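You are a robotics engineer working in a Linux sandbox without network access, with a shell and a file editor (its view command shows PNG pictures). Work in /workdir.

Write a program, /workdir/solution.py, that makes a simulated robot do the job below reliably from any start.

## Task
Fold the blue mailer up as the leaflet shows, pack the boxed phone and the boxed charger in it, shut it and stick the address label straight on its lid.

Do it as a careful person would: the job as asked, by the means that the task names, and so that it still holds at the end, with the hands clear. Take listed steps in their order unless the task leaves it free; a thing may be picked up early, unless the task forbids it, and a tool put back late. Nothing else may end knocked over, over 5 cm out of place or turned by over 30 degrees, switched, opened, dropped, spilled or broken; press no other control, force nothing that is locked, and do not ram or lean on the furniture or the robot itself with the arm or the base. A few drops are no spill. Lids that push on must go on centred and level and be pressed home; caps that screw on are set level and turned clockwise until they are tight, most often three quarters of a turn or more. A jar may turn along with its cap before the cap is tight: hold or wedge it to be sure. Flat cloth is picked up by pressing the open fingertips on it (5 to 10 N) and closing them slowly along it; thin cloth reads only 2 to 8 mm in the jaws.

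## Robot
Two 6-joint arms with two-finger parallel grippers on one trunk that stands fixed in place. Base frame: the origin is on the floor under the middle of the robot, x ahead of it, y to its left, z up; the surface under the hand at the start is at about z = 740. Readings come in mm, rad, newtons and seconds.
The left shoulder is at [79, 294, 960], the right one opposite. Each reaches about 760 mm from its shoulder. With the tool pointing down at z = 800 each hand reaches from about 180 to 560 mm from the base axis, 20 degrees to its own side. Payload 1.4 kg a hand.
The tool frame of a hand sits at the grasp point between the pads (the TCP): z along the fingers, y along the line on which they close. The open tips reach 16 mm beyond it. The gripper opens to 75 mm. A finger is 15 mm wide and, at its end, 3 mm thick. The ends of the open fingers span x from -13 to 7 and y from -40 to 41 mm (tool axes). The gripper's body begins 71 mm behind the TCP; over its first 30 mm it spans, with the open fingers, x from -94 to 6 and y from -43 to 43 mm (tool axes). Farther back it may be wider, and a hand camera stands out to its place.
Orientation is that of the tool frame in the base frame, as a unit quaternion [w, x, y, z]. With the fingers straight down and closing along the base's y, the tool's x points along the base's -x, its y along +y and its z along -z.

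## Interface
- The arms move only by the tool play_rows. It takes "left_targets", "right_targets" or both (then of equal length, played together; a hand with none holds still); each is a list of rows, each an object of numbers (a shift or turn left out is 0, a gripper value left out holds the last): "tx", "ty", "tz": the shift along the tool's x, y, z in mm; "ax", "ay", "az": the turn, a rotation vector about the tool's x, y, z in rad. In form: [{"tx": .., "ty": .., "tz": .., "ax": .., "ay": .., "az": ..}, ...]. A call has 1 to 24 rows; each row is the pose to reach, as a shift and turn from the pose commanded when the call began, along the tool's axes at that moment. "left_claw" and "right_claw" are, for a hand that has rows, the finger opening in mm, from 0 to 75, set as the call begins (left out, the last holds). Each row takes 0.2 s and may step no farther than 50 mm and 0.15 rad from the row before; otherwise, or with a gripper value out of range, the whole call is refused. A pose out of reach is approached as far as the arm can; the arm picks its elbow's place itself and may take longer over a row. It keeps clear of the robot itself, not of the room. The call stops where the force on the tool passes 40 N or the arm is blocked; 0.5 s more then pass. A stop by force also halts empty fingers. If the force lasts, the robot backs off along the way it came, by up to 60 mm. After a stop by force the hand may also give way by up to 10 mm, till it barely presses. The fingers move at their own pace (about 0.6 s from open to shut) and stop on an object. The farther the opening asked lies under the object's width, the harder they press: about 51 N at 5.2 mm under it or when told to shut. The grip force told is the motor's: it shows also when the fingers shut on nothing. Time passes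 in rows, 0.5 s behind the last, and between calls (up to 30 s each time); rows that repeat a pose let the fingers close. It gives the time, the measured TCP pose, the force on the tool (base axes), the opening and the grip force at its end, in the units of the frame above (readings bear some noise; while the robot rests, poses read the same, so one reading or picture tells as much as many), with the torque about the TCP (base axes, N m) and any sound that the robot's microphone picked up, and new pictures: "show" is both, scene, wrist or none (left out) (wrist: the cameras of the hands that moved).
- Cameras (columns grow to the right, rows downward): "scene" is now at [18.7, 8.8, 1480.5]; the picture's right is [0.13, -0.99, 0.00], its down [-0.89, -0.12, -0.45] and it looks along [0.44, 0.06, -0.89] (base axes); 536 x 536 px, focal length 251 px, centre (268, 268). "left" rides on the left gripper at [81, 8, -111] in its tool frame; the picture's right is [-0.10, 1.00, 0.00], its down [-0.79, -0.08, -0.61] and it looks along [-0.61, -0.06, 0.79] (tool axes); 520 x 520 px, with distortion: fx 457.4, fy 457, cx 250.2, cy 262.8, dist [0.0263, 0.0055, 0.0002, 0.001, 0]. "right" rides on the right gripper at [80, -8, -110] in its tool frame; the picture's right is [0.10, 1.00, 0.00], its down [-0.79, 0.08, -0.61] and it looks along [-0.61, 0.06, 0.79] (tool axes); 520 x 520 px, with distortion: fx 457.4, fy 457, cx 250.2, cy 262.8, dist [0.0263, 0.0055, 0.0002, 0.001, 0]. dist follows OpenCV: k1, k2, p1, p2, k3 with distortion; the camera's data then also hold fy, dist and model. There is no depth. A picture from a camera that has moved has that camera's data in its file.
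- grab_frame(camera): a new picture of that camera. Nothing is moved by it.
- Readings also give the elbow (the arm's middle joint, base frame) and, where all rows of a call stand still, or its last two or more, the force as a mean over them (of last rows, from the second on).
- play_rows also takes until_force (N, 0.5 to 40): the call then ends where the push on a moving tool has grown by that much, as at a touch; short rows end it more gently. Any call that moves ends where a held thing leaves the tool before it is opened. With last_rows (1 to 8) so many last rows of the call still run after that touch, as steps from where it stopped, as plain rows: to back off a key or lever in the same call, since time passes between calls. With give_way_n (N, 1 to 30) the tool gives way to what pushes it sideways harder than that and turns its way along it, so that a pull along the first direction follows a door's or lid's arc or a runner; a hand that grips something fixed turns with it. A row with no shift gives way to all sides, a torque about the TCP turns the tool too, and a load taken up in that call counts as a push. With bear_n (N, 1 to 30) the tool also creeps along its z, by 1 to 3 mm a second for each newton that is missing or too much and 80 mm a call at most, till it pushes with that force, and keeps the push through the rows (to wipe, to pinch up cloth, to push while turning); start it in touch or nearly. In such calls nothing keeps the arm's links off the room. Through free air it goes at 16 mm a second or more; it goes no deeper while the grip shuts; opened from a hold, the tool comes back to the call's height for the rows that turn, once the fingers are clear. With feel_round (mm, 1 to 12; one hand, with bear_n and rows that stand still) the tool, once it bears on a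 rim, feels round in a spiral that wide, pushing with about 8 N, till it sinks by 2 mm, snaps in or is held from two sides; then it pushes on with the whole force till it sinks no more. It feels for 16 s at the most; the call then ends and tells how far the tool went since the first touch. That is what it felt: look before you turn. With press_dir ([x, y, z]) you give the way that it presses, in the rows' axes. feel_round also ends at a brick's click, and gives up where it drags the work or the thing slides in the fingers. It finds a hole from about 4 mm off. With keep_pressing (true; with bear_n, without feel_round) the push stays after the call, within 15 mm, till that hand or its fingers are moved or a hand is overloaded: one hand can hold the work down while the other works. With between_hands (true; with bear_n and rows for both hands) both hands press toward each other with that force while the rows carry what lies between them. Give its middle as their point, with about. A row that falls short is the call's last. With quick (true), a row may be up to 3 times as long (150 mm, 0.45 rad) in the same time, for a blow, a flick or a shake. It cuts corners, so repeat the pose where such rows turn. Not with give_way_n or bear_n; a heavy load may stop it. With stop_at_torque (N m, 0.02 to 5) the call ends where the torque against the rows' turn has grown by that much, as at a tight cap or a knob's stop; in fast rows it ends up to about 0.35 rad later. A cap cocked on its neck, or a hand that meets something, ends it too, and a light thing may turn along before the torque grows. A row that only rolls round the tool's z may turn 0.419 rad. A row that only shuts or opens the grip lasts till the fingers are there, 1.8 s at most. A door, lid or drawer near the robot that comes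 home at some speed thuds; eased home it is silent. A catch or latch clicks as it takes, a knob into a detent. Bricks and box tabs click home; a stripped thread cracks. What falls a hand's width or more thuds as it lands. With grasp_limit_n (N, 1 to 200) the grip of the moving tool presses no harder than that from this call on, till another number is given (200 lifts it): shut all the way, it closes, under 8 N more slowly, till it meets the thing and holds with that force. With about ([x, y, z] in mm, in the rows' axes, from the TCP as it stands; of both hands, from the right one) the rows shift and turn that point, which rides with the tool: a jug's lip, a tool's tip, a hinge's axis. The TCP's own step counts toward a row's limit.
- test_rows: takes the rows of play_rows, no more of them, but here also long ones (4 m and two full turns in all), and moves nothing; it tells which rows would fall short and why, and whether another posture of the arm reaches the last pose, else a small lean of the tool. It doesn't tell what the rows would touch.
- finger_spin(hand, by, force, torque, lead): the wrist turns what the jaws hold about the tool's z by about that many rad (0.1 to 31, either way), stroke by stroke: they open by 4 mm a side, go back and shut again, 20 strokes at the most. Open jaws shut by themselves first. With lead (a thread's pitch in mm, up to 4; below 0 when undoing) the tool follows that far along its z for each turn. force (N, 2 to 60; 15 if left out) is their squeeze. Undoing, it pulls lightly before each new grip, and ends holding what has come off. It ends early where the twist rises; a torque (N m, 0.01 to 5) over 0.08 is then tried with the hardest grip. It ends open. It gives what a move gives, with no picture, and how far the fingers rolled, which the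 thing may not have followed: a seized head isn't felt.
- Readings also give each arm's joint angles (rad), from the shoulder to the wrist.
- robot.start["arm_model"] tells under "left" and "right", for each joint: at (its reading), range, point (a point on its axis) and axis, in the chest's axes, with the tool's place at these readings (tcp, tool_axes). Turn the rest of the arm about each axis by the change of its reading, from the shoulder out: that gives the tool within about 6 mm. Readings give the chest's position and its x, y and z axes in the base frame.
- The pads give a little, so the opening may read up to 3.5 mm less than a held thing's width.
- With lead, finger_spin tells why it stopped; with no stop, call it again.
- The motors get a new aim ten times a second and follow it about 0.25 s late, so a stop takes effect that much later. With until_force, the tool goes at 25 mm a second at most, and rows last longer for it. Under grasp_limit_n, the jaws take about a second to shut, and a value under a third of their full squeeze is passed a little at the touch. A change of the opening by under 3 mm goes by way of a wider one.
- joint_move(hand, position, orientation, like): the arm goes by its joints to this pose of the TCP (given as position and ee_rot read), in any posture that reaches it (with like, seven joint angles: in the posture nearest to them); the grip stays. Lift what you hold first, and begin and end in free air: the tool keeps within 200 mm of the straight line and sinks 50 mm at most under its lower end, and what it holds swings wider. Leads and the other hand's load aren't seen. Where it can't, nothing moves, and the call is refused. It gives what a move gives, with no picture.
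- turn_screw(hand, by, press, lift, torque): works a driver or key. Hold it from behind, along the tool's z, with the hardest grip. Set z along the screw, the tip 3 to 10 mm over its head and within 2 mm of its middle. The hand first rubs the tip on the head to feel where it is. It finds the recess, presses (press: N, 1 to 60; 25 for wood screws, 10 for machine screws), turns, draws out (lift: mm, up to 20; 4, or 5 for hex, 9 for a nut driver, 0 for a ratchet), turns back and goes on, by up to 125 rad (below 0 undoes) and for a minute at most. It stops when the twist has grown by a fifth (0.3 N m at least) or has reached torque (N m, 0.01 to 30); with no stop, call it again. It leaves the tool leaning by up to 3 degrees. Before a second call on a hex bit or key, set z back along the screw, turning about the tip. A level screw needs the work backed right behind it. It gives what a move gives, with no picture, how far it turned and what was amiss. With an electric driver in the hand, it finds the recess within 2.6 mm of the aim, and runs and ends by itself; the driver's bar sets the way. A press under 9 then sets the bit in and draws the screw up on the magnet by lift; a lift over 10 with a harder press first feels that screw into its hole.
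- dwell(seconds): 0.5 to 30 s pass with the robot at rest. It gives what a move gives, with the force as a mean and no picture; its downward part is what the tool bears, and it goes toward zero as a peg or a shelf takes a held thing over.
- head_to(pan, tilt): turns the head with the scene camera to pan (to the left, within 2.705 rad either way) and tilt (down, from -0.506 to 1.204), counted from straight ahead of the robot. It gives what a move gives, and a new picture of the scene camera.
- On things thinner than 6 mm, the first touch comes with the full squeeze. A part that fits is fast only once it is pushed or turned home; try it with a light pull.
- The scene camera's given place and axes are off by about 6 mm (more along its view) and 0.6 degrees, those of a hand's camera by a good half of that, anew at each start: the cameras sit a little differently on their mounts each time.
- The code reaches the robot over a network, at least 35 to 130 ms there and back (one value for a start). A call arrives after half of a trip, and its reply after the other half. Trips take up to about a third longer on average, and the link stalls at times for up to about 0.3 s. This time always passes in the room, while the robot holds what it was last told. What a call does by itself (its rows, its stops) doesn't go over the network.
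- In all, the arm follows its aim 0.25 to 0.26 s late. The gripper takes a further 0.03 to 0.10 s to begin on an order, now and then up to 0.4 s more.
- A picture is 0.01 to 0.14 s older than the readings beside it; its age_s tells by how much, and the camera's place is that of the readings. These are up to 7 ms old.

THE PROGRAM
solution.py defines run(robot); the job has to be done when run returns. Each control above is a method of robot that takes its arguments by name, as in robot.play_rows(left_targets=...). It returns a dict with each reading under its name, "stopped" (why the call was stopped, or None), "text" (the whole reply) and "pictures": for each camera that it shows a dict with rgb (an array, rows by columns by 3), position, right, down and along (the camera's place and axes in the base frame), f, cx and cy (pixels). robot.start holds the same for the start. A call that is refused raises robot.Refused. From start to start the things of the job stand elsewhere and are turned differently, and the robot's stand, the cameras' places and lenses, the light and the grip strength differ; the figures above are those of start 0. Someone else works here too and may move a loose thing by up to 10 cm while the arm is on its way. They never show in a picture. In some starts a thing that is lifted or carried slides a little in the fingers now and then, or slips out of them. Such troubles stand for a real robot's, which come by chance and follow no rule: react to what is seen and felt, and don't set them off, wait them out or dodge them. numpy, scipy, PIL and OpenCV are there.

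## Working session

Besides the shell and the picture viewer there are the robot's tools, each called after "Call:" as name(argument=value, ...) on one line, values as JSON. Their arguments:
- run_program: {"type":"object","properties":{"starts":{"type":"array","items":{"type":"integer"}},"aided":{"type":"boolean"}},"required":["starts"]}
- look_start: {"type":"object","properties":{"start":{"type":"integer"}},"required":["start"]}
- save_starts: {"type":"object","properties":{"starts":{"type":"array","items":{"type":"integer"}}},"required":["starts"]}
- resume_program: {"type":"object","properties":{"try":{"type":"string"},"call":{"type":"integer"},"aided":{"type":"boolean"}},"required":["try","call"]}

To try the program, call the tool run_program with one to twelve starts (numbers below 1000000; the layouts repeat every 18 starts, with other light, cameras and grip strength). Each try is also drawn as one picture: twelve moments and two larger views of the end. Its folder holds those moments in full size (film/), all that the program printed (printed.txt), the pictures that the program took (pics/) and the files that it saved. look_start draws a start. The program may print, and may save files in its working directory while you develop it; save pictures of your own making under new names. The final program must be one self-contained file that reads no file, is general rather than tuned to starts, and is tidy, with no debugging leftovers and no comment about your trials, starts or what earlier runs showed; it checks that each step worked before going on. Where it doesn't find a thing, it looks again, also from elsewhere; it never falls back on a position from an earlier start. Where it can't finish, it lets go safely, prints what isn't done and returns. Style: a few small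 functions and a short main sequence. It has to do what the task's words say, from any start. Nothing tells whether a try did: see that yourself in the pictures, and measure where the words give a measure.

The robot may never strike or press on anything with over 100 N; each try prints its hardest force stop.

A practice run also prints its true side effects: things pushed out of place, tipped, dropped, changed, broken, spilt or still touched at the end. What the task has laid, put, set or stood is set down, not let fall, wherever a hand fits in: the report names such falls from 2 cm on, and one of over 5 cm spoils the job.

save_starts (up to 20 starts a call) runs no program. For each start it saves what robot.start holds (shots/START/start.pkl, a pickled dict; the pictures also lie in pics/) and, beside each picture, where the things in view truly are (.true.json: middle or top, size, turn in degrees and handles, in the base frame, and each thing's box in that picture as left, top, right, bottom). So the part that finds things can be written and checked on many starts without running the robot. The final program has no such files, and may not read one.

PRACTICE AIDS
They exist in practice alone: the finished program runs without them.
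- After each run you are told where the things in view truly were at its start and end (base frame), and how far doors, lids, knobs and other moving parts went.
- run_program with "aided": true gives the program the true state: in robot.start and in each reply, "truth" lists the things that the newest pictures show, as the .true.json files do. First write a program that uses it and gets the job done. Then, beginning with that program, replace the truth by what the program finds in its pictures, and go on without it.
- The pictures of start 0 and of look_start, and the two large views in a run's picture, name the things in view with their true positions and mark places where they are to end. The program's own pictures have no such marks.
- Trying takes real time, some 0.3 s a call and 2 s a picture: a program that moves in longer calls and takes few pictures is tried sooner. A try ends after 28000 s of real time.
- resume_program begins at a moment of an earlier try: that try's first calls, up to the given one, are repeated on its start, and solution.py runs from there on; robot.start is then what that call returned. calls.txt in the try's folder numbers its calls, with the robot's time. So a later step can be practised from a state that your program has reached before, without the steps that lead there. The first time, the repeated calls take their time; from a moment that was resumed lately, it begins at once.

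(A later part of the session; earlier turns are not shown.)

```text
truly, parts that move: blue mailer front wall turns from 90 (shut) to 0 (open) degrees: 0 at the start, 0 to 146.6 on the way, 82.9 at the end; blue mailer left front ear turns from 90 (shut) to 0 (open) degrees: -0 at the start, -21 to 172 on the way, 89.4 at the end; blue mailer right inner wall turns from 90 (shut) to 0 (open) degrees: -0 at the start, -0.2 to 109.2 on the way, 93.2 at the end; blue mailer right front ear turns from 90 (shut) to 0 (open) degrees: -0 at the start, -21 to 172 on the way, 89.8 at the end; blue mailer left outer wall turns from 90 (shut) to 0 (open) degrees: 0 at the start, 0 to 92 on the way, 89.6 at the end; blue mailer right wall top turns from 90 (shut) to 0 (open) degrees: -0 at the start, -0.5 to 88.5 on the way, 86.1 at the end; blue mailer left wall top turns from 90 (shut) to 0 (open) degrees: -0 at the start, -1.5 to 86.8 on the way, 83.9 at the end; blue mailer right outer wall turns from 90 (shut) to 0 (open) degrees: -0 at the start, -0.8 to 92 on the way, 89.6 at the end

start 236: the program ran to its end; ended at 1515 s after 801 calls; force stops 0; side effects: none; picture: runs/114_start236/film.png
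truly, at the start (base frame, mm): blue mailer middle [428.0, 134.0, 742.0], turned -73.0 degrees; boxed phone middle [393.0, -251.0, 749.0], turned -35.0 degrees; blue mailer inside top [431.0, 135.0, 743.0], turned -73.0 degrees; boxed charger middle [574.0, -226.0, 750.0], turned -20.0 degrees; address label middle [444.0, 425.0, 815.0], turned -80.0 degrees; blue mailer right front ear middle [382.0, 3.0, 741.0], turned to -0.0 degrees (shut 90.0, open 0.0); blue mailer right inner wall middle [483.0, -52.0, 742.0], turned to -0.0 degrees (shut 90.0, open 0.0); blue mailer right wall top middle [473.0, -20.0, 742.0], turned to -0.0 degrees (shut 90.0, open 0.0); blue mailer right outer wall middle [463.0, 14.0, 742.0], turned to 0.0 degrees (shut 90.0, open 0.0); blue mailer left front ear middle [317.0, 218.0, 741.0], turned to -0.0 degrees (shut 90.0, open 0.0); blue mailer front wall middle [348.0, 110.0, 741.0], turned to 0.0 degrees (shut 90.0, open 0.0); blue mailer left outer wall middle [392.0, 253.0, 742.0], turned to -0.0 degrees (shut 90.0, open 0.0); blue mailer left wall top middle [382.0, 287.0, 742.0], turned to -0.0 degrees (shut 90.0, open 0.0); blue mailer left inner wall middle [372.0, 319.0, 742.0], turned to -0.0 degrees (shut 90.0, open 0.0); blue mailer right back ear middle [538.0, 49.0, 742.0], turned to 0.0 degrees (shut 90.0, open 0.0); blue mailer left back ear middle [474.0, 265.0, 742.0], turned to 0.0 degrees (shut 90.0, open 0.0)
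truly, at the end (base frame, mm): blue mailer middle [370.0, 29.0, 741.0], turned -90.0 degrees; address label middle [372.0, 9.0, 805.0], turned -90.0 degrees; blue mailer left wall top middle [370.0, 119.0, 804.0], turned to 91.1 degrees (shut 90.0, open 0.0); blue mailer left front ear middle [337.0, 119.0, 774.0], turned to 89.4 degrees (shut 90.0, open 0.0); blue mailer left outer wall middle [370.0, 123.0, 773.0], turned to 89.6 degrees (shut 90.0, open 0.0); blue mailer left lid wing middle [371.0, 112.0, 779.0], turned to 89.0 degrees (shut 90.0, open 0.0); blue mailer left inner wall middle [370.0, 116.0, 774.0], turned to 88.2 degrees (shut 90.0, open 0.0); blue mailer right wall top middle [370.0, -61.0, 805.0], turned to 88.2 degrees (shut 90.0, open 0.0); blue mailer right front ear middle [338.0, -61.0, 774.0], turned to 89.4 degrees (shut 90.0, open 0.0); blue mailer right outer wall middle [370.0, -64.0, 773.0], turned to 89.6 degrees (shut 90.0, open 0.0); blue mailer right lid wing middle [371.0, -53.0, 779.0], turned to 89.4 degrees (shut 90.0, open 0.0); blue mailer right inner wall middle [370.0, -57.0, 774.0], turned to 91.1 degrees (shut 90.0, open 0.0); blue mailer lid middle [370.0, 29.0, 802.0], turned to 91.4 degrees (shut 90.0, open 0.0); label feeder middle [487.0, 433.0, 777.0], turned -80.0 degrees; blue mailer front wall middle [315.0, 29.0, 773.0], turned to 83.8 degrees (shut 90.0, open 0.0); blue mailer tuck flap middle [321.0, 29.0, 772.0], turned to 88.0 degrees (shut 90.0, open 0.0)
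truly, parts that move: blue mailer right front ear turns from 90 (shut) to 0 (open) degrees: -0 at the start, -24.1 to 172 on the way, 89.4 at the end; blue mailer right inner wall turns from 90 (shut) to 0 (open) degrees: -0 at the start, -0.1 to 108.7 on the way, 91.1 at the end; blue mailer right wall top turns from 90 (shut) to 0 (open) degrees: -0 at the start, -0.9 to 91.2 on the way, 88.2 at the end; blue mailer right outer wall turns from 90 (shut) to 0 (open) degrees: 0 at the start, -0.7 to 91.6 on the way, 89.6 at the end; blue mailer left front ear turns from 90 (shut) to 0 (open) degrees: -0 at the start, -24.1 to 172 on the way, 89.4 at the end; blue mailer front wall turns from 90 (shut) to 0 (open) degrees: 0 at the start, 0 to 148.1 on the way, 83.8 at the end; blue mailer left outer wall turns from 90 (shut) to 0 (open) degrees: -0 at the start, -0 to 91.9 on the way, 89.6 at the end; blue mailer left wall top turns from 90 (shut) to 0 (open) degrees: -0 at the start, -1.6 to 92 on the way, 91.1 at the end

start 237: the program ran to its end; ended at 1581 s after 829 calls; force stops 0; side effects: none; picture: runs/114_start237/film.png
truly, at the start (base frame, mm): blue mailer middle [367.0, 50.0, 741.0], turned -96.0 degrees; boxed phone middle [354.0, -320.0, 749.0], turned 104.0 degrees; blue mailer inside top [371.0, 50.0, 743.0], turned -96.0 degrees; boxed charger middle [474.0, -181.0, 750.0], turned -45.0 degrees; address label middle [468.0, 358.0, 815.0], turned -101.0 degrees; blue mailer right inner wall middle [347.0, -143.0, 741.0], turned to -0.0 degrees (shut 90.0, open 0.0); blue mailer right wall top middle [351.0, -109.0, 741.0], turned to -0.0 degrees (shut 90.0, open 0.0); blue mailer right outer wall middle [354.0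, -74.0, 741.0], turned to -0.0 degrees (shut 90.0, open 0.0); blue mailer right front ear middle [274.0, -53.0, 741.0], turned to -0.0 degrees (shut 90.0, open 0.0); blue mailer left front ear middle [298.0, 171.0, 741.0], turned to -0.0 degrees (shut 90.0, open 0.0); blue mailer left outer wall middle [380.0, 174.0, 741.0], turned to -0.0 degrees (shut 90.0, open 0.0); blue mailer front wall middle [285.0, 59.0, 741.0], turned to 0.0 degrees (shut 90.0, open 0.0); blue mailer right back ear middle [437.0, -70.0, 741.0], turned to 0.0 degrees (shut 90.0, open 0.0); blue mailer left wall top middle [384.0, 209.0, 741.0], turned to -0.0 degrees (shut 90.0, open 0.0); blue mailer left inner wall middle [387.0, 243.0, 741.0], turned to -0.0 degrees (shut 90.0, open 0.0); blue mailer left back ear middle [460.0, 154.0, 741.0], turned to 0.0 degrees (shut 90.0, open 0.0)
truly, at the end (base frame, mm): blue mailer middle [372.0, 18.0, 741.0], turned -86.0 degrees; address label middle [373.0, 0.0, 804.0], turned -86.0 degrees; blue mailer left wall top middle [366.0, 108.0, 805.0], turned to 87.5 degrees (shut 90.0, open 0.0); blue mailer left front ear middle [333.0, 106.0, 774.0], turned to 89.4 degrees (shut 90.0, open 0.0); blue mailer left outer wall middle [365.0, 111.0, 773.0], turned to 89.6 degrees (shut 90.0, open 0.0); blue mailer left lid wing middle [368.0, 99.0, 779.0], turned to 92.1 degrees (shut 90.0, open 0.0); blue mailer left inner wall middle [366.0, 104.0, 774.0], turned to 91.8 degrees (shut 90.0, open 0.0); blue mailer right wall top middle [378.0, -72.0, 805.0], turned to 89.1 degrees (shut 90.0, open 0.0); blue mailer right front ear middle [346.0, -74.0, 774.0], turned to 89.4 degrees (shut 90.0, open 0.0); blue mailer right outer wall middle [378.0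, -75.0, 773.0], turned to 89.6 degrees (shut 90.0, open 0.0); blue mailer right inner wall middle [378.0, -68.0, 774.0], turned to 90.2 degrees (shut 90.0, open 0.0); blue mailer right lid wing middle [379.0, -63.0, 779.0], turned to 92.5 degrees (shut 90.0, open 0.0); label feeder middle [510.0, 350.0, 777.0], turned -101.0 degrees; blue mailer lid middle [372.0, 18.0, 802.0], turned to 91.4 degrees (shut 90.0, open 0.0); blue mailer front wall middle [317.0, 14.0, 773.0], turned to 83.5 degrees (shut 90.0, open 0.0); blue mailer tuck flap middle [323.0, 15.0, 772.0], turned to 88.0 degrees (shut 90.0, open 0.0)
truly, parts that move: blue mailer right inner wall turns from 90 (shut) to 0 (open) degrees: -0 at the start, -0.1 to 106 on the way, 90.2 at the end; blue mailer right wall top turns from 90 (shut) to 0 (open) degrees: -0 at the start, -1.6 to 90.4 on the way, 89.1 at the end; blue mailer right outer wall turns from 90 (shut) to 0 (open) degrees: -0 at the start, -0.8 to 91.9 on the way, 89.6 at the end; blue mailer right front ear turns from 90 (shut) to 0 (open) degrees: -0 at the start, -24.4 to 172 on the way, 89.4 at the end; blue mailer left front ear turns from 90 (shut) to 0 (open) degrees: -0 at the start, -24.4 to 172 on the way, 89.4 at the end; blue mailer left outer wall turns from 90 (shut) to 0 (open) degrees: -0 at the start, -0 to 91.9 on the way, 89.6 at the end; blue mailer front wall turns from 90 (shut) to 0 (open) degrees: 0 at the start, 0 to 148 on the way, 83.5 at the end; blue mailer right back ear turns from 90 (shut) to 0 (open) degrees: 0 at the start, -26.3 to 171.9 on the way, 89.5 at the end

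start 238: the program ran to its end; ended at 1435 s after 769 calls; force stops 0; side effects: none; picture: runs/114_start238/film.png
truly, at the start (base frame, mm): blue mailer middle [440.0, -14.0, 741.0], turned -105.0 degrees; boxed phone middle [364.0, -302.0, 749.0], turned 64.0 degrees; blue mailer inside top [444.0, -15.0, 743.0], turned -105.0 degrees; boxed charger middle [546.0, -330.0, 750.0], turned -28.0 degrees; address label middle [462.0, 419.0, 815.0], turned -104.0 degrees; blue mailer right inner wall middle [388.0, -201.0, 741.0], turned to -0.0 degrees (shut 90.0, open 0.0); blue mailer right wall top middle [397.0, -168.0, 741.0], turned to -0.0 degrees (shut 90.0, open 0.0); blue mailer left front ear middle [391.0, 116.0, 741.0], turned to -0.0 degrees (shut 90.0, open 0.0); blue mailer right outer wall middle [407.0, -134.0, 741.0], turned to -0.0 degrees (shut 90.0, open 0.0); blue mailer right front ear middle [331.0, -101.0, 741.0], turned to -0.0 degrees (shut 90.0, open 0.0); blue mailer front wall middle [360.0, 8.0, 741.0], turned to 0.0 degrees (shut 90.0, open 0.0); blue mailer right back ear middle [489.0, -144.0, 741.0], turned to 0.0 degrees (shut 90.0, open 0.0); blue mailer left outer wall middle [473.0, 107.0, 741.0], turned to -0.0 degrees (shut 90.0, open 0.0); blue mailer left wall top middle [482.0, 140.0, 741.0], turned to -0.0 degrees (shut 90.0, open 0.0); blue mailer left inner wall middle [491.0, 173.0, 741.0], turned to -0.0 degrees (shut 90.0, open 0.0); blue mailer right lid wing middle [570.0, -159.0, 741.0], turned to 0.0 degrees (shut 90.0, open 0.0)
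truly, at the end (base frame, mm): blue mailer middle [357.0, 25.0, 741.0], turned -112.0 degrees; address label middle [343.0, 12.0, 804.0], turned -114.0 degrees; blue mailer left wall top middle [390.0, 109.0, 805.0], turned to 87.1 degrees (shut 90.0, open 0.0); blue mailer left front ear middle [360.0, 120.0, 774.0], turned to 89.8 degrees (shut 90.0, open 0.0); blue mailer right wall top middle [323.0, -59.0, 805.0], turned to 85.0 degrees (shut 90.0, open 0.0); blue mailer left outer wall middle [392.0, 112.0, 773.0], turned to 89.6 degrees (shut 90.0, open 0.0); blue mailer left lid wing middle [389.0, 101.0, 779.0], turned to 89.1 degrees (shut 90.0, open 0.0); blue mailer left inner wall middle [389.0, 105.0, 774.0], turned to 92.2 degrees (shut 90.0, open 0.0); blue mailer right outer wall middle [322.0, -62.0, 773.0], turned to 89.6 degrees (shut 90.0, open 0.0); blue mailer right lid wing middle [328.0, -52.0, 779.0], turned to 89.1 degrees (shut 90.0, open 0.0); blue mailer right inner wall middle [325.0, -55.0, 774.0], turned to 94.3 degrees (shut 90.0, open 0.0); blue mailer right front ear middle [293.0, -47.0, 774.0], turned to 89.4 degrees (shut 90.0, open 0.0); blue mailer front wall middle [306.0, 45.0, 772.0], turned to 83.1 degrees (shut 90.0, open 0.0); blue mailer tuck flap middle [311.0, 43.0, 772.0], turned to 88.0 degrees (shut 90.0, open 0.0); blue mailer lid middle [357.0, 25.0, 802.0], turned to 91.4 degrees (shut 90.0, open 0.0); label feeder middle [504.0, 409.0, 777.0], turned -104.0 degrees
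truly, parts that move: blue mailer right inner wall turns from 90 (shut) to 0 (open) degrees: -0 at the start, -0 to 109.1 on the way, 94.3 at the end; blue mailer right wall top turns from 90 (shut) to 0 (open) degrees: -0 at the start, -0.3 to 88.8 on the way, 85 at the end; blue mailer left front ear turns from 90 (shut) to 0 (open) degrees: -0 at the start, -18.9 to 172 on the way, 89.8 at the end; blue mailer right outer wall turns from 90 (shut) to 0 (open) degrees: -0 at the start, -0.7 to 92.1 on the way, 89.6 at the end; blue mailer right front ear turns from 90 (shut) to 0 (open) degrees: -0 at the start, -18.9 to 172 on the way, 89.4 at the end; blue mailer front wall turns from 90 (shut) to 0 (open) degrees: 0 at the start, 0 to 144.9 on the way, 83.1 at the end; blue mailer right back ear turns from 90 (shut) to 0 (open) degrees: 0 at the start, -28.7 to 172 on the way, 89.5 at the end; blue mailer left outer wall turns from 90 (shut) to 0 (open) degrees: -0 at the start, -0 to 91.7 on the way, 89.6 at the end

start 239: the program ran to its end; ended at 1528 s after 770 calls; force stops 1, the hardest at 40 N; side effects: none; picture: runs/114_start239/film.png
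truly, at the start (base frame, mm): blue mailer middle [419.0, 102.0, 741.0], turned -121.0 degrees; boxed phone middle [368.0, -188.0, 749.0], turned 177.0 degrees; blue mailer inside top [423.0, 100.0, 743.0], turned -121.0 degrees; boxed charger middle [546.0, -204.0, 750.0], turned 47.0 degrees; blue mailer right inner wall middle [320.0, -65.0, 741.0], turned to -0.0 degrees (shut 90.0, open 0.0); blue mailer left front ear middle [407.0, 240.0, 741.0], turned to -0.0 degrees (shut 90.0, open 0.0); blue mailer right wall top middle [338.0, -35.0, 741.0], turned to -0.0 degrees (shut 90.0, open 0.0); blue mailer front wall middle [348.0, 144.0, 741.0], turned to 0.0 degrees (shut 90.0, open 0.0); blue mailer right outer wall middle [355.0, -5.0, 741.0], turned to -0.0 degrees (shut 90.0, open 0.0); blue mailer right front ear middle [292.0, 47.0, 741.0], turned to -0.0 degrees (shut 90.0, open 0.0); blue mailer left outer wall middle [483.0, 210.0, 741.0], turned to -0.0 degrees (shut 90.0, open 0.0); blue mailer left wall top middle [501.0, 239.0, 741.0], turned to -0.0 degrees (shut 90.0, open 0.0); blue mailer right back ear middle [432.0, -36.0, 741.0], turned to 0.0 degrees (shut 90.0, open 0.0); blue mailer left inner wall middle [518.0, 269.0, 741.0], turned to -0.0 degrees (shut 90.0, open 0.0); blue mailer left back ear middle [547.0, 157.0, 741.0], turned to 0.0 degrees (shut 90.0, open 0.0); blue mailer back wall middle [491.0, 60.0, 741.0], turned to -0.0 degrees (shut 90.0, open 0.0)
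truly, at the end (base frame, mm): blue mailer middle [351.0, 88.0, 741.0], turned -107.0 degrees; address label middle [345.0, 65.0, 805.0], turned -107.0 degrees; blue mailer left wall top middle [377.0, 174.0, 805.0], turned to 84.8 degrees (shut 90.0, open 0.0); blue mailer left front ear middle [346.0, 184.0, 774.0], turned to 89.4 degrees (shut 90.0, open 0.0); blue mailer left lid wing middle [376.0, 165.0, 779.0], turned to 91.8 degrees (shut 90.0, open 0.0); blue mailer left outer wall middle [378.0, 177.0, 773.0], turned to 89.6 degrees (shut 90.0, open 0.0); blue mailer left inner wall middle [376.0, 171.0, 774.0], turned to 94.5 degrees (shut 90.0, open 0.0); blue mailer lid middle [351.0, 88.0, 802.0], turned to 91.4 degrees (shut 90.0, open 0.0); blue mailer front wall middle [298.0, 104.0, 772.0], turned to 83.3 degrees (shut 90.0, open 0.0); blue mailer tuck flap middle [304.0, 102.0, 772.0], turned to 88.0 degrees (shut 90.0, open 0.0); blue mailer back wall middle [400.0, 73.0, 773.0], turned to 91.2 degrees (shut 90.0, open 0.0); blue mailer right wall top middle [325.0, 2.0, 805.0], turned to 88.1 degrees (shut 90.0, open 0.0); blue mailer right front ear middle [294.0, 11.0, 774.0], turned to 89.4 degrees (shut 90.0, open 0.0); label feeder middle [418.0, 542.0, 777.0], turned -94.0 degrees; blue mailer right outer wall middle [324.0, -2.0, 773.0], turned to 89.6 degrees (shut 90.0, open 0.0); blue mailer right inner wall middle [326.0, 5.0, 774.0], turned to 91.2 degrees (shut 90.0, open 0.0)
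truly, parts that move: blue mailer right inner wall turns from 90 (shut) to 0 (open) degrees: -0 at the start, -0.2 to 108.9 on the way, 91.2 at the end; blue mailer left front ear turns from 90 (shut) to 0 (open) degrees: -0 at the start, -23.4 to 172 on the way, 89.4 at the end; blue mailer right wall top turns from 90 (shut) to 0 (open) degrees: -0 at the start, -0.4 to 90.6 on the way, 88.1 at the end; blue mailer front wall turns from 90 (shut) to 0 (open) degrees: 0 at the start, 0 to 147.8 on the way, 83.3 at the end; blue mailer right outer wall turns from 90 (shut) to 0 (open) degrees: -0 at the start, -0.7 to 91.9 on the way, 89.6 at the end; blue mailer right front ear turns from 90 (shut) to 0 (open) degrees: -0 at the start, -23.4 to 169 on the way, 89.4 at the end; blue mailer left outer wall turns from 90 (shut) to 0 (open) degrees: -0 at the start, -0 to 91.5 on the way, 89.6 at the end; blue mailer left wall top turns from 90 (shut) to 0 (open) degrees: -0 at the start, -1.4 to 91.3 on the way, 84.8 at the end

start 240: the program ran to its end; ended at 1423 s after 741 calls; force stops 1, the hardest at 40 N; side effects: none; picture: runs/114_start240/film.png
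truly, at the start (base frame, mm): blue mailer middle [364.0, 65.0, 741.0], turned -57.0 degrees; boxed phone middle [240.0, -214.0, 749.0], turned -38.0 degrees; blue mailer inside top [367.0, 67.0, 743.0], turned -57.0 degrees; boxed charger middle [351.0, -260.0, 750.0], turned 174.0 degrees; address label middle [397.0, 407.0, 815.0], turned -68.0 degrees; blue mailer front wall middle [295.0, 19.0, 741.0], turned to 0.0 degrees (shut 90.0, open 0.0); blue mailer right front ear middle [357.0, -74.0, 741.0], turned to -0.0 degrees (shut 90.0, open 0.0); blue mailer left outer wall middle [296.0, 169.0, 741.0], turned to -0.0 degrees (shut 90.0, open 0.0); blue mailer left wall top middle [277.0, 199.0, 741.0], turned to -0.0 degrees (shut 90.0, open 0.0); blue mailer left front ear middle [234.0, 114.0, 741.0], turned to -0.0 degrees (shut 90.0, open 0.0); blue mailer left inner wall middle [258.0, 227.0, 741.0], turned to -0.0 degrees (shut 90.0, open 0.0); blue mailer left back ear middle [371.0, 203.0, 741.0], turned to 0.0 degrees (shut 90.0, open 0.0); blue mailer right outer wall middle [432.0, -40.0, 741.0], turned to -0.0 degrees (shut 90.0, open 0.0); blue mailer back wall middle [434.0, 110.0, 741.0], turned to -0.0 degrees (shut 90.0, open 0.0); blue mailer right wall top middle [451.0, -69.0, 741.0], turned to -0.0 degrees (shut 90.0, open 0.0); blue mailer left lid wing middle [444.0, 242.0, 741.0], turned to 0.0 degrees (shut 90.0, open 0.0)
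truly, at the end (base frame, mm): blue mailer middle [341.0, 47.0, 741.0], turned -91.0 degrees; address label middle [352.0, 27.0, 804.0], turned -90.0 degrees; blue mailer left wall top middle [342.0, 137.0, 804.0], turned to 94.4 degrees (shut 90.0, open 0.0); blue mailer left front ear middle [311.0, 138.0, 773.0], turned to 89.4 degrees (shut 90.0, open 0.0); blue mailer left outer wall middle [342.0, 141.0, 773.0], turned to 89.6 degrees (shut 90.0, open 0.0); blue mailer left lid wing middle [344.0, 130.0, 779.0], turned to 89.0 degrees (shut 90.0, open 0.0); blue mailer left inner wall middle [342.0, 134.0, 773.0], turned to 85.0 degrees (shut 90.0, open 0.0); label feeder middle [437.0, 423.0, 777.0], turned -68.0 degrees; blue mailer lid middle [342.0, 47.0, 802.0], turned to 91.4 degrees (shut 90.0, open 0.0); blue mailer right wall top middle [341.0, -43.0, 805.0], turned to 86.0 degrees (shut 90.0, open 0.0); blue mailer front wall middle [287.0, 48.0, 773.0], turned to 84.9 degrees (shut 90.0, open 0.0); blue mailer tuck flap middle [292.0, 48.0, 772.0], turned to 88.0 degrees (shut 90.0, open 0.0); blue mailer right front ear middle [309.0, -43.0, 773.0], turned to 89.4 degrees (shut 90.0, open 0.0); blue mailer right outer wall middle [341.0, -46.0, 773.0], turned to 89.6 degrees (shut 90.0, open 0.0); blue mailer right inner wall middle [341.0, -39.0, 774.0], turned to 93.4 degrees (shut 90.0, open 0.0); blue mailer back wall middle [392.0, 47.0, 773.0], turned to 91.2 degrees (shut 90.0, open 0.0)
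truly, parts that move: blue mailer front wall turns from 90 (shut) to 0 (open) degrees: 0 at the start, 0 to 148.1 on the way, 84.9 at the end; blue mailer right front ear turns from 90 (shut) to 0 (open) degrees: -0 at the start, -23.9 to 172 on the way, 89.4 at the end; blue mailer left outer wall turns from 90 (shut) to 0 (open) degrees: -0 at the start, -0 to 91.6 on the way, 89.6 at the end; blue mailer left wall top turns from 90 (shut) to 0 (open) degrees: -0 at the start, -1.5 to 94.7 on the way, 94.4 at the end; blue mailer left front ear turns from 90 (shut) to 0 (open) degrees: -0 at the start, -23.9 to 172 on the way, 89.4 at the end; blue mailer left inner wall turns from 90 (shut) to 0 (open) degrees: -0 at the start, -0 to 109 on the way, 85 at the end; blue mailer left back ear turns from 90 (shut) to 0 (open) degrees: 0 at the start, -29.5 to 171.9 on the way, 89.5 at the end; blue mailer right outer wall turns from 90 (shut) to 0 (open) degrees: -0 at the start, -0.7 to 91.9 on the way, 89.6 at the end

start 241: the program ran to its end; ended at 1461 s after 747 calls; force stops 0; side effects: none; picture: runs/114_start241/film.png
truly, at the start (base frame, mm): blue mailer middle [420.0, 10.0, 741.0], turned -79.0 degrees; boxed phone middle [402.0, -365.0, 749.0], turned 33.0 degrees; blue mailer inside top [424.0, 11.0, 743.0], turned -79.0 degrees; boxed charger middle [501.0, -314.0, 750.0], turned -18.0 degrees; address label middle [353.0, 388.0, 815.0], turned -109.0 degrees; blue mailer left front ear middle [320.0, 106.0, 741.0], turned to -0.0 degrees (shut 90.0, open 0.0); blue mailer left outer wall middle [398.0, 133.0, 741.0], turned to -0.0 degrees (shut 90.0, open 0.0); blue mailer left wall top middle [391.0, 167.0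, 741.0], turned to -0.0 degrees (shut 90.0, open 0.0); blue mailer left inner wall middle [385.0, 200.0, 741.0], turned to -0.0 degrees (shut 90.0, open 0.0); blue mailer front wall middle [339.0, -5.0, 741.0], turned to 0.0 degrees (shut 90.0, open 0.0); blue mailer right front ear middle [361.0, -116.0, 741.0], turned to -0.0 degrees (shut 90.0, open 0.0); blue mailer left back ear middle [480.0, 136.0, 741.0], turned to 0.0 degrees (shut 90.0, open 0.0); blue mailer right inner wall middle [456.0, -181.0, 741.0], turned to -0.0 degrees (shut 90.0, open 0.0); blue mailer right wall top middle [450.0, -147.0, 741.0], turned to -0.0 degrees (shut 90.0, open 0.0); blue mailer right outer wall middle [443.0, -113.0, 741.0], turned to -0.0 degrees (shut 90.0, open 0.0); blue mailer back wall middle [502.0, 25.0, 741.0], turned to -0.0 degrees (shut 90.0, open 0.0)
truly, at the end (base frame, mm): blue mailer middle [369.0, 41.0, 741.0], turned -112.0 degrees; address label middle [361.0, 22.0, 804.0], turned -113.0 degrees; label feeder middle [393.0, 373.0, 777.0], turned -109.0 degrees; blue mailer left wall top middle [404.0, 124.0, 805.0], turned to 90.1 degrees (shut 90.0, open 0.0); blue mailer left front ear middle [374.0, 137.0, 774.0], turned to 89.4 degrees (shut 90.0, open 0.0); blue mailer left lid wing middle [402.0, 117.0, 779.0], turned to 89.1 degrees (shut 90.0, open 0.0); blue mailer left outer wall middle [405.0, 127.0, 773.0], turned to 89.6 degrees (shut 90.0, open 0.0); blue mailer left inner wall middle [402.0, 121.0, 774.0], turned to 89.3 degrees (shut 90.0, open 0.0); blue mailer right wall top middle [335.0, -42.0, 805.0], turned to 89.9 degrees (shut 90.0, open 0.0); blue mailer front wall middle [319.0, 62.0, 773.0], turned to 83.6 degrees (shut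 90.0, open 0.0); blue mailer tuck flap middle [324.0, 60.0, 772.0], turned to 88.0 degrees (shut 90.0, open 0.0); blue mailer lid middle [370.0, 41.0, 802.0], turned to 91.4 degrees (shut 90.0, open 0.0); blue mailer right outer wall middle [334.0, -46.0, 773.0], turned to 89.6 degrees (shut 90.0, open 0.0); blue mailer right inner wall middle [337.0, -39.0, 774.0], turned to 89.4 degrees (shut 90.0, open 0.0); blue mailer right front ear middle [305.0, -30.0, 774.0], turned to 89.4 degrees (shut 90.0, open 0.0); blue mailer back wall middle [416.0, 22.0, 773.0], turned to 91.2 degrees (shut 90.0, open 0.0)
truly, parts that move: blue mailer left front ear turns from 90 (shut) to 0 (open) degrees: -0 at the start, -25.4 to 172 on the way, 89.4 at the end; blue mailer left outer wall turns from 90 (shut) to 0 (open) degrees: -0 at the start, -0.1 to 91.4 on the way, 89.6 at the end; blue mailer left wall top turns from 90 (shut) to 0 (open) degrees: -0 at the start, -0.5 to 93.7 on the way, 90.1 at the end; blue mailer left inner wall turns from 90 (shut) to 0 (open) degrees: -0 at the start, -0 to 108.5 on the way, 89.3 at the end; blue mailer front wall turns from 90 (shut) to 0 (open) degrees: 0 at the start, 0 to 148.6 on the way, 83.6 at the end; blue mailer right front ear turns from 90 (shut) to 0 (open) degrees: -0 at the start, -25.4 to 172 on the way, 89.4 at the end; blue mailer left back ear turns from 90 (shut) to 0 (open) degrees: 0 at the start, -29.3 to 172 on the way, 89.5 at the end; blue mailer right inner wall turns from 90 (shut) to 0 (open) degrees: -0 at the start, -0.1 to 108 on the way, 89.4 at the end

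start 242: the program ran to its end; ended at 1504 s after 812 calls; force stops 0; side effects: none; picture: runs/114_start242/film.png
truly, at the start (base frame, mm): blue mailer middle [440.0, 92.0, 741.0], turned -70.0 degrees; boxed phone middle [627.0, -104.0, 749.0], turned -108.0 degrees; blue mailer inside top [443.0, 93.0, 743.0], turned -70.0 degrees; boxed charger middle [430.0, -237.0, 750.0], turned 1.0 degrees; address label middle [416.0, 495.0, 815.0], turned -69.0 degrees; blue mailer left front ear middle [324.0, 169.0, 741.0], turned to -0.0 degrees (shut 90.0, open 0.0); blue mailer left outer wall middle [397.0, 209.0, 741.0], turned to 0.0 degrees (shut 90.0, open 0.0); blue mailer left wall top middle [385.0, 242.0, 741.0], turned to 0.0 degrees (shut 90.0, open 0.0); blue mailer left inner wall middle [373.0, 274.0, 741.0], turned to 0.0 degrees (shut 90.0, open 0.0); blue mailer right front ear middle [402.0, -42.0, 742.0], turned to -0.0 degrees (shut 90.0, open 0.0); blue mailer front wall middle [362.0, 63.0, 742.0], turned to 0.0 degrees (shut 90.0, open 0.0); blue mailer left back ear middle [478.0, 225.0, 741.0], turned to 0.0 degrees (shut 90.0, open 0.0); blue mailer back wall middle [518.0, 120.0, 741.0], turned to 0.0 degrees (shut 90.0, open 0.0); blue mailer right outer wall middle [482.0, -26.0, 742.0], turned to -0.0 degrees (shut 90.0, open 0.0); blue mailer left lid wing middle [558.0, 247.0, 741.0], turned to 0.0 degrees (shut 90.0, open 0.0); blue mailer right wall top middle [494.0, -59.0, 742.0], turned to -0.0 degrees (shut 90.0, open 0.0)
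truly, at the end (base frame, mm): blue mailer middle [371.0, 36.0, 741.0], turned -91.0 degrees; address label middle [370.0, 18.0, 805.0], turned -91.0 degrees; blue mailer left wall top middle [372.0, 126.0, 805.0], turned to 83.9 degrees (shut 90.0, open 0.0); blue mailer left front ear middle [339.0, 126.0, 774.0], turned to 89.4 degrees (shut 90.0, open 0.0); blue mailer left outer wall middle [372.0, 129.0, 773.0], turned to 89.6 degrees (shut 90.0, open 0.0); blue mailer left lid wing middle [374.0, 118.0, 779.0], turned to 89.1 degrees (shut 90.0, open 0.0); blue mailer left inner wall middle [372.0, 122.0, 775.0], turned to 95.4 degrees (shut 90.0, open 0.0); blue mailer right wall top middle [370.0, -54.0, 805.0], turned to 85.7 degrees (shut 90.0, open 0.0); blue mailer right front ear middle [337.0, -54.0, 774.0], turned to 89.8 degrees (shut 90.0, open 0.0); blue mailer lid middle [371.0, 36.0, 802.0], turned to 91.4 degrees (shut 90.0, open 0.0); blue mailer front wall middle [316.0, 37.0, 772.0], turned to 82.8 degrees (shut 90.0, open 0.0); blue mailer tuck flap middle [322.0, 37.0, 772.0], turned to 88.0 degrees (shut 90.0, open 0.0); blue mailer right outer wall middle [369.0, -58.0, 773.0], turned to 89.6 degrees (shut 90.0, open 0.0); blue mailer right inner wall middle [370.0, -51.0, 774.0], turned to 93.6 degrees (shut 90.0, open 0.0); blue mailer right lid wing middle [371.0, -46.0, 779.0], turned to 89.5 degrees (shut 90.0, open 0.0); label feeder middle [456.0, 510.0, 777.0], turned -69.0 degrees
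truly, parts that move: blue mailer left front ear turns from 90 (shut) to 0 (open) degrees: -0 at the start, -20.5 to 172 on the way, 89.4 at the end; blue mailer left outer wall turns from 90 (shut) to 0 (open) degrees: 0 at the start, 0 to 92.2 on the way, 89.6 at the end; blue mailer left wall top turns from 90 (shut) to 0 (open) degrees: 0 at the start, -0.7 to 86.9 on the way, 83.9 at the end; blue mailer left inner wall turns from 90 (shut) to 0 (open) degrees: 0 at the start, 0 to 108.5 on the way, 95.4 at the end; blue mailer right front ear turns from 90 (shut) to 0 (open) degrees: -0 at the start, -20.5 to 172 on the way, 89.8 at the end; blue mailer front wall turns from 90 (shut) to 0 (open) degrees: 0 at the start, 0 to 146.6 on the way, 82.8 at the end; blue mailer left back ear turns from 90 (shut) to 0 (open) degrees: 0 at the start, -27.8 to 172 on the way, 89.5 at the end; blue mailer back wall turns from 90 (shut) to 0 (open) degrees: 0 at the start, -0.4 to 148.3 on the way, 91.2 at the end

start 243: the program ran to its end; ended at 763 s after 402 calls; force stops 1, the hardest at 40 N; side effects: none; picture: runs/114_start243/film.png
truly, at the start (base frame, mm): blue mailer middle [317.0, 37.0, 741.0], turned -120.0 degrees; boxed phone middle [257.0, -281.0, 749.0], turned -20.0 degrees; blue mailer inside top [320.0, 35.0, 743.0], turned -120.0 degrees; boxed charger middle [465.0, -353.0, 750.0], turned 142.0 degrees; address label middle [405.0, 331.0, 815.0], turned -70.0 degrees; blue mailer front wall middle [245.0, 79.0, 741.0], turned to 0.0 degrees (shut 90.0, open 0.0); blue mailer right back ear middle [330.0, -101.0, 741.0], turned to 0.0 degrees (shut 90.0, open 0.0); blue mailer left front ear middle [303.0,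 176.0, 741.0], turned to -0.0 degrees (shut 90.0, open 0.0); blue mailer right wall top middle [236.0, -101.0, 741.0], turned to -0.0 degrees (shut 90.0, open 0.0); blue mailer right inner wall middle [219.0, -130.0, 741.0], turned to -0.0 degrees (shut 90.0, open 0.0); blue mailer right outer wall middle [254.0, -71.0, 741.0], turned to -0.0 degrees (shut 90.0, open 0.0); blue mailer right front ear middle [189.0, -19.0, 741.0], turned to -0.0 degrees (shut 90.0, open 0.0); blue mailer right lid wing middle [406.0, -136.0, 741.0], turned to 0.0 degrees (shut 90.0, open 0.0); blue mailer left outer wall middle [379.0, 145.0, 741.0], turned to -0.0 degrees (shut 90.0, open 0.0); blue mailer back wall middle [388.0, -5.0, 741.0], turned to -0.0 degrees (shut 90.0, open 0.0); blue mailer left wall top middle [397.0, 175.0, 741.0], turned to -0.0 degrees (shut 90.0, open 0.0)
truly, at the end (base frame, mm): blue mailer middle [363.0, -22.0, 742.0], turned -87.0 degrees; boxed phone middle [262.0, -359.0, 749.0], turned -19.0 degrees; blue mailer inside top [367.0, -22.0, 743.0], turned -87.0 degrees; boxed charger middle [438.0, -322.0, 750.0], turned 142.0 degrees; address label middle [405.0, 331.0, 815.0], turned -70.0 degrees; blue mailer left inner wall middle [352.0, 171.0, 742.0], turned to 0.0 degrees (shut 90.0, open 0.0); blue mailer right inner wall middle [375.0, -216.0, 742.0], turned to 0.2 degrees (shut 90.0, open 0.0); blue mailer left wall top middle [354.0, 137.0, 742.0], turned to -0.1 degrees (shut 90.0, open 0.0); blue mailer right wall top middle [373.0, -182.0, 742.0], turned to -0.3 degrees (shut 90.0, open 0.0); blue mailer left outer wall middle [356.0, 103.0, 742.0], turned to 0.1 degrees (shut 90.0, open 0.0); blue mailer right outer wall middle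 [371.0, -147.0, 742.0], turned to 0.0 degrees (shut 90.0, open 0.0); blue mailer left back ear middle [438.0, 95.0, 742.0], turned to 0.1 degrees (shut 90.0, open 0.0); blue mailer right front ear middle [289.0, -139.0, 746.0], turned to 0.1 degrees (shut 90.0, open 0.0); blue mailer right back ear middle [451.0, -130.0, 742.0], turned to 0.1 degrees (shut 90.0, open 0.0); label feeder middle [446.0, 346.0, 777.0], turned -70.0 degrees; blue mailer left front ear middle [276.0, 85.0, 746.0], turned to 0.2 degrees (shut 90.0, open 0.0)
truly, parts that move: blue mailer front wall turns from 90 (shut) to 0 (open) degrees: 0 at the start, 0 to 48.5 on the way, 8.8 at the end; blue mailer right back ear turns from 90 (shut) to 0 (open) degrees: 0 at the start, 0 to 0.1 on the way, 0.1 at the end; blue mailer left front ear turns from 90 (shut) to 0 (open) degrees: -0 at the start, -0 to 0.3 on the way, 0.2 at the end; blue mailer right wall top turns from 90 (shut) to 0 (open) degrees: -0 at the start, -0.3 to -0 on the way, -0.3 at the end; blue mailer right inner wall turns from 90 (shut) to 0 (open) degrees: -0 at the start, -0 to 0.2 on the way, 0.2 at the end; blue mailer right outer wall turns from 90 (shut) to 0 (open) degrees: -0 at the start, -0.1 to 0.3 on the way, 0 at the end; blue mailer right front ear turns from 90 (shut) to 0 (open) degrees: -0 at the start, -0 to 0.2 on the way, 0.1 at the end; blue mailer right lid wing turns from 90 (shut) to 0 (open) degrees: 0 at the start, 0 to 0 on the way, 0 at the end
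Not done: raise the back wall, fold the back wall, lift the front wall, fold the front wall, fold the left front ear, fold the right front ear, fold the right back ear, fold the left back ear, fold the left wall, fold the right wall, pack the phone, pack the charger, fold the left wing, fold the right wing, fold the tuck flap, shut the lid, press the lid home, stick the label on (it does not work).

start 244: the program ran to its end; ended at 1432 s after 760 calls; force stops 0; side effects: none; picture: runs/114_start244/film.png
truly, at the start (base frame, mm): blue mailer middle [416.0, 26.0, 741.0], turned -72.0 degrees; boxed phone middle [413.0, -379.0, 749.0], turned -5.0 degrees; blue mailer inside top [420.0, 27.0, 743.0], turned -72.0 degrees; boxed charger middle [514.0, -248.0, 750.0], turned -82.0 degrees; address label middle [425.0, 374.0, 815.0], turned -102.0 degrees; blue mailer left front ear middle [303.0, 107.0, 741.0], turned to -0.0 degrees (shut 90.0, open 0.0); blue mailer left outer wall middle [377.0, 144.0, 741.0], turned to -0.0 degrees (shut 90.0, open 0.0); blue mailer front wall middle [337.0, 0.0, 741.0], turned to 0.0 degrees (shut 90.0, open 0.0); blue mailer left wall top middle [366.0, 177.0, 741.0], turned to -0.0 degrees (shut 90.0, open 0.0); blue mailer left inner wall middle [355.0, 210.0, 741.0], turned to -0.0 degrees (shut 90.0, open 0.0); blue mailer left back ear middle [458.0, 158.0, 741.0], turned to 0.0 degrees (shut 90.0, open 0.0); blue mailer back wall middle [495.0, 52.0, 741.0], turned to -0.0 degrees (shut 90.0, open 0.0); blue mailer right front ear middle [374.0, -107.0, 741.0], turned to -0.0 degrees (shut 90.0, open 0.0); blue mailer right outer wall middle [455.0, -93.0, 741.0], turned to -0.0 degrees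 (shut 90.0, open 0.0); blue mailer left lid wing middle [539.0, 177.0, 741.0], turned to 0.0 degrees (shut 90.0, open 0.0); blue mailer lid middle [572.0, 77.0, 741.0], turned to -0.0 degrees (shut 90.0, open 0.0)
truly, at the end (base frame, mm): blue mailer middle [365.0, 16.0, 741.0], turned -88.0 degrees; address label middle [367.0, -2.0, 805.0], turned -88.0 degrees; blue mailer left wall top middle [363.0, 106.0, 804.0], turned to 90.7 degrees (shut 90.0, open 0.0); blue mailer left front ear middle [330.0, 105.0, 774.0], turned to 89.4 degrees (shut 90.0, open 0.0); blue mailer right wall top middle [368.0, -74.0, 805.0], turned to 88.0 degrees (shut 90.0, open 0.0); blue mailer left outer wall middle [363.0, 109.0, 773.0], turned to 89.6 degrees (shut 90.0, open 0.0); blue mailer left lid wing middle [364.0, 97.0, 779.0], turned to 92.1 degrees (shut 90.0, open 0.0); blue mailer left inner wall middle [363.0, 102.0, 774.0], turned to 88.7 degrees (shut 90.0, open 0.0); label feeder middle [467.0, 365.0, 777.0], turned -102.0 degrees; blue mailer right front ear middle [336.0, -75.0, 774.0], turned to 89.4 degrees (shut 90.0, open 0.0); blue mailer right outer wall middle [368.0, -78.0, 773.0], turned to 89.6 degrees (shut 90.0, open 0.0); blue mailer right inner wall middle [368.0, -70.0, 774.0], turned to 91.3 degrees (shut 90.0, open 0.0); blue mailer right lid wing middle [369.0, -65.0, 779.0], turned to 91.8 degrees (shut 90.0, open 0.0); blue mailer lid middle [366.0, 16.0, 802.0], turned to 91.4 degrees (shut 90.0, open 0.0); blue mailer front wall middle [310.0, 14.0, 773.0], turned to 83.7 degrees (shut 90.0, open 0.0); blue mailer tuck flap middle [316.0, 15.0, 772.0], turned to 88.0 degrees (shut 90.0, open 0.0)
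truly, parts that move: blue mailer left front ear turns from 90 (shut) to 0 (open) degrees: -0 at the start, -21.9 to 172 on the way, 89.4 at the end; blue mailer left outer wall turns from 90 (shut) to 0 (open) degrees: -0 at the start, -0 to 91.8 on the way, 89.6 at the end; blue mailer front wall turns from 90 (shut) to 0 (open) degrees: 0 at the start, 0 to 147 on the way, 83.7 at the end; blue mailer left wall top turns from 90 (shut) to 0 (open) degrees: -0 at the start, -1.6 to 90.8 on the way, 90.7 at the end; blue mailer left inner wall turns from 90 (shut) to 0 (open) degrees: -0 at the start, -0.1 to 109.9 on the way, 88.7 at the end; blue mailer left back ear turns from 90 (shut) to 0 (open) degrees: 0 at the start, -27.6 to 168.9 on the way, 89.5 at the end; blue mailer back wall turns from 90 (shut) to 0 (open) degrees: -0 at the start, -0.4 to 148.5 on the way, 91.2 at the end; blue mailer right front ear turns from 90 (shut) to 0 (open) degrees: -0 at the start, -21.9 to 172 on the way, 89.4 at the end
```

```bash
cd /workdir; cmp solution.py keep/plain_113.py && echo same; wc -l solution.py src/*; ls runs/114_start243; cat runs/114_start243/printed.txt; wc -l runs/114_start243/calls.txt
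```

```text
same
   1921 solution.py
      0 src/__pycache__
    361 src/p1_arm.py
    238 src/p2_world.py
    449 src/p3_see.py
    491 src/p4_fold.py
    209 src/p5_pack.py
    173 src/p6_main.py
   3842 total
calls.txt
film
film.png
pics
printed.txt
solution.py
Not done: raise the back wall, fold the back wall, lift the front wall, fold the front wall, fold the left front ear, fold the right front ear, fold the right back ear, fold the left back ear, fold the left wall, fold the right wall, pack the phone, pack the charger, fold the left wing, fold the right wing, fold the tuck flap, shut the lid, press the lid home, stick the label on (it does not work).
402 runs/114_start243/calls.txtwc: src/__pycache__: Is a directory
```

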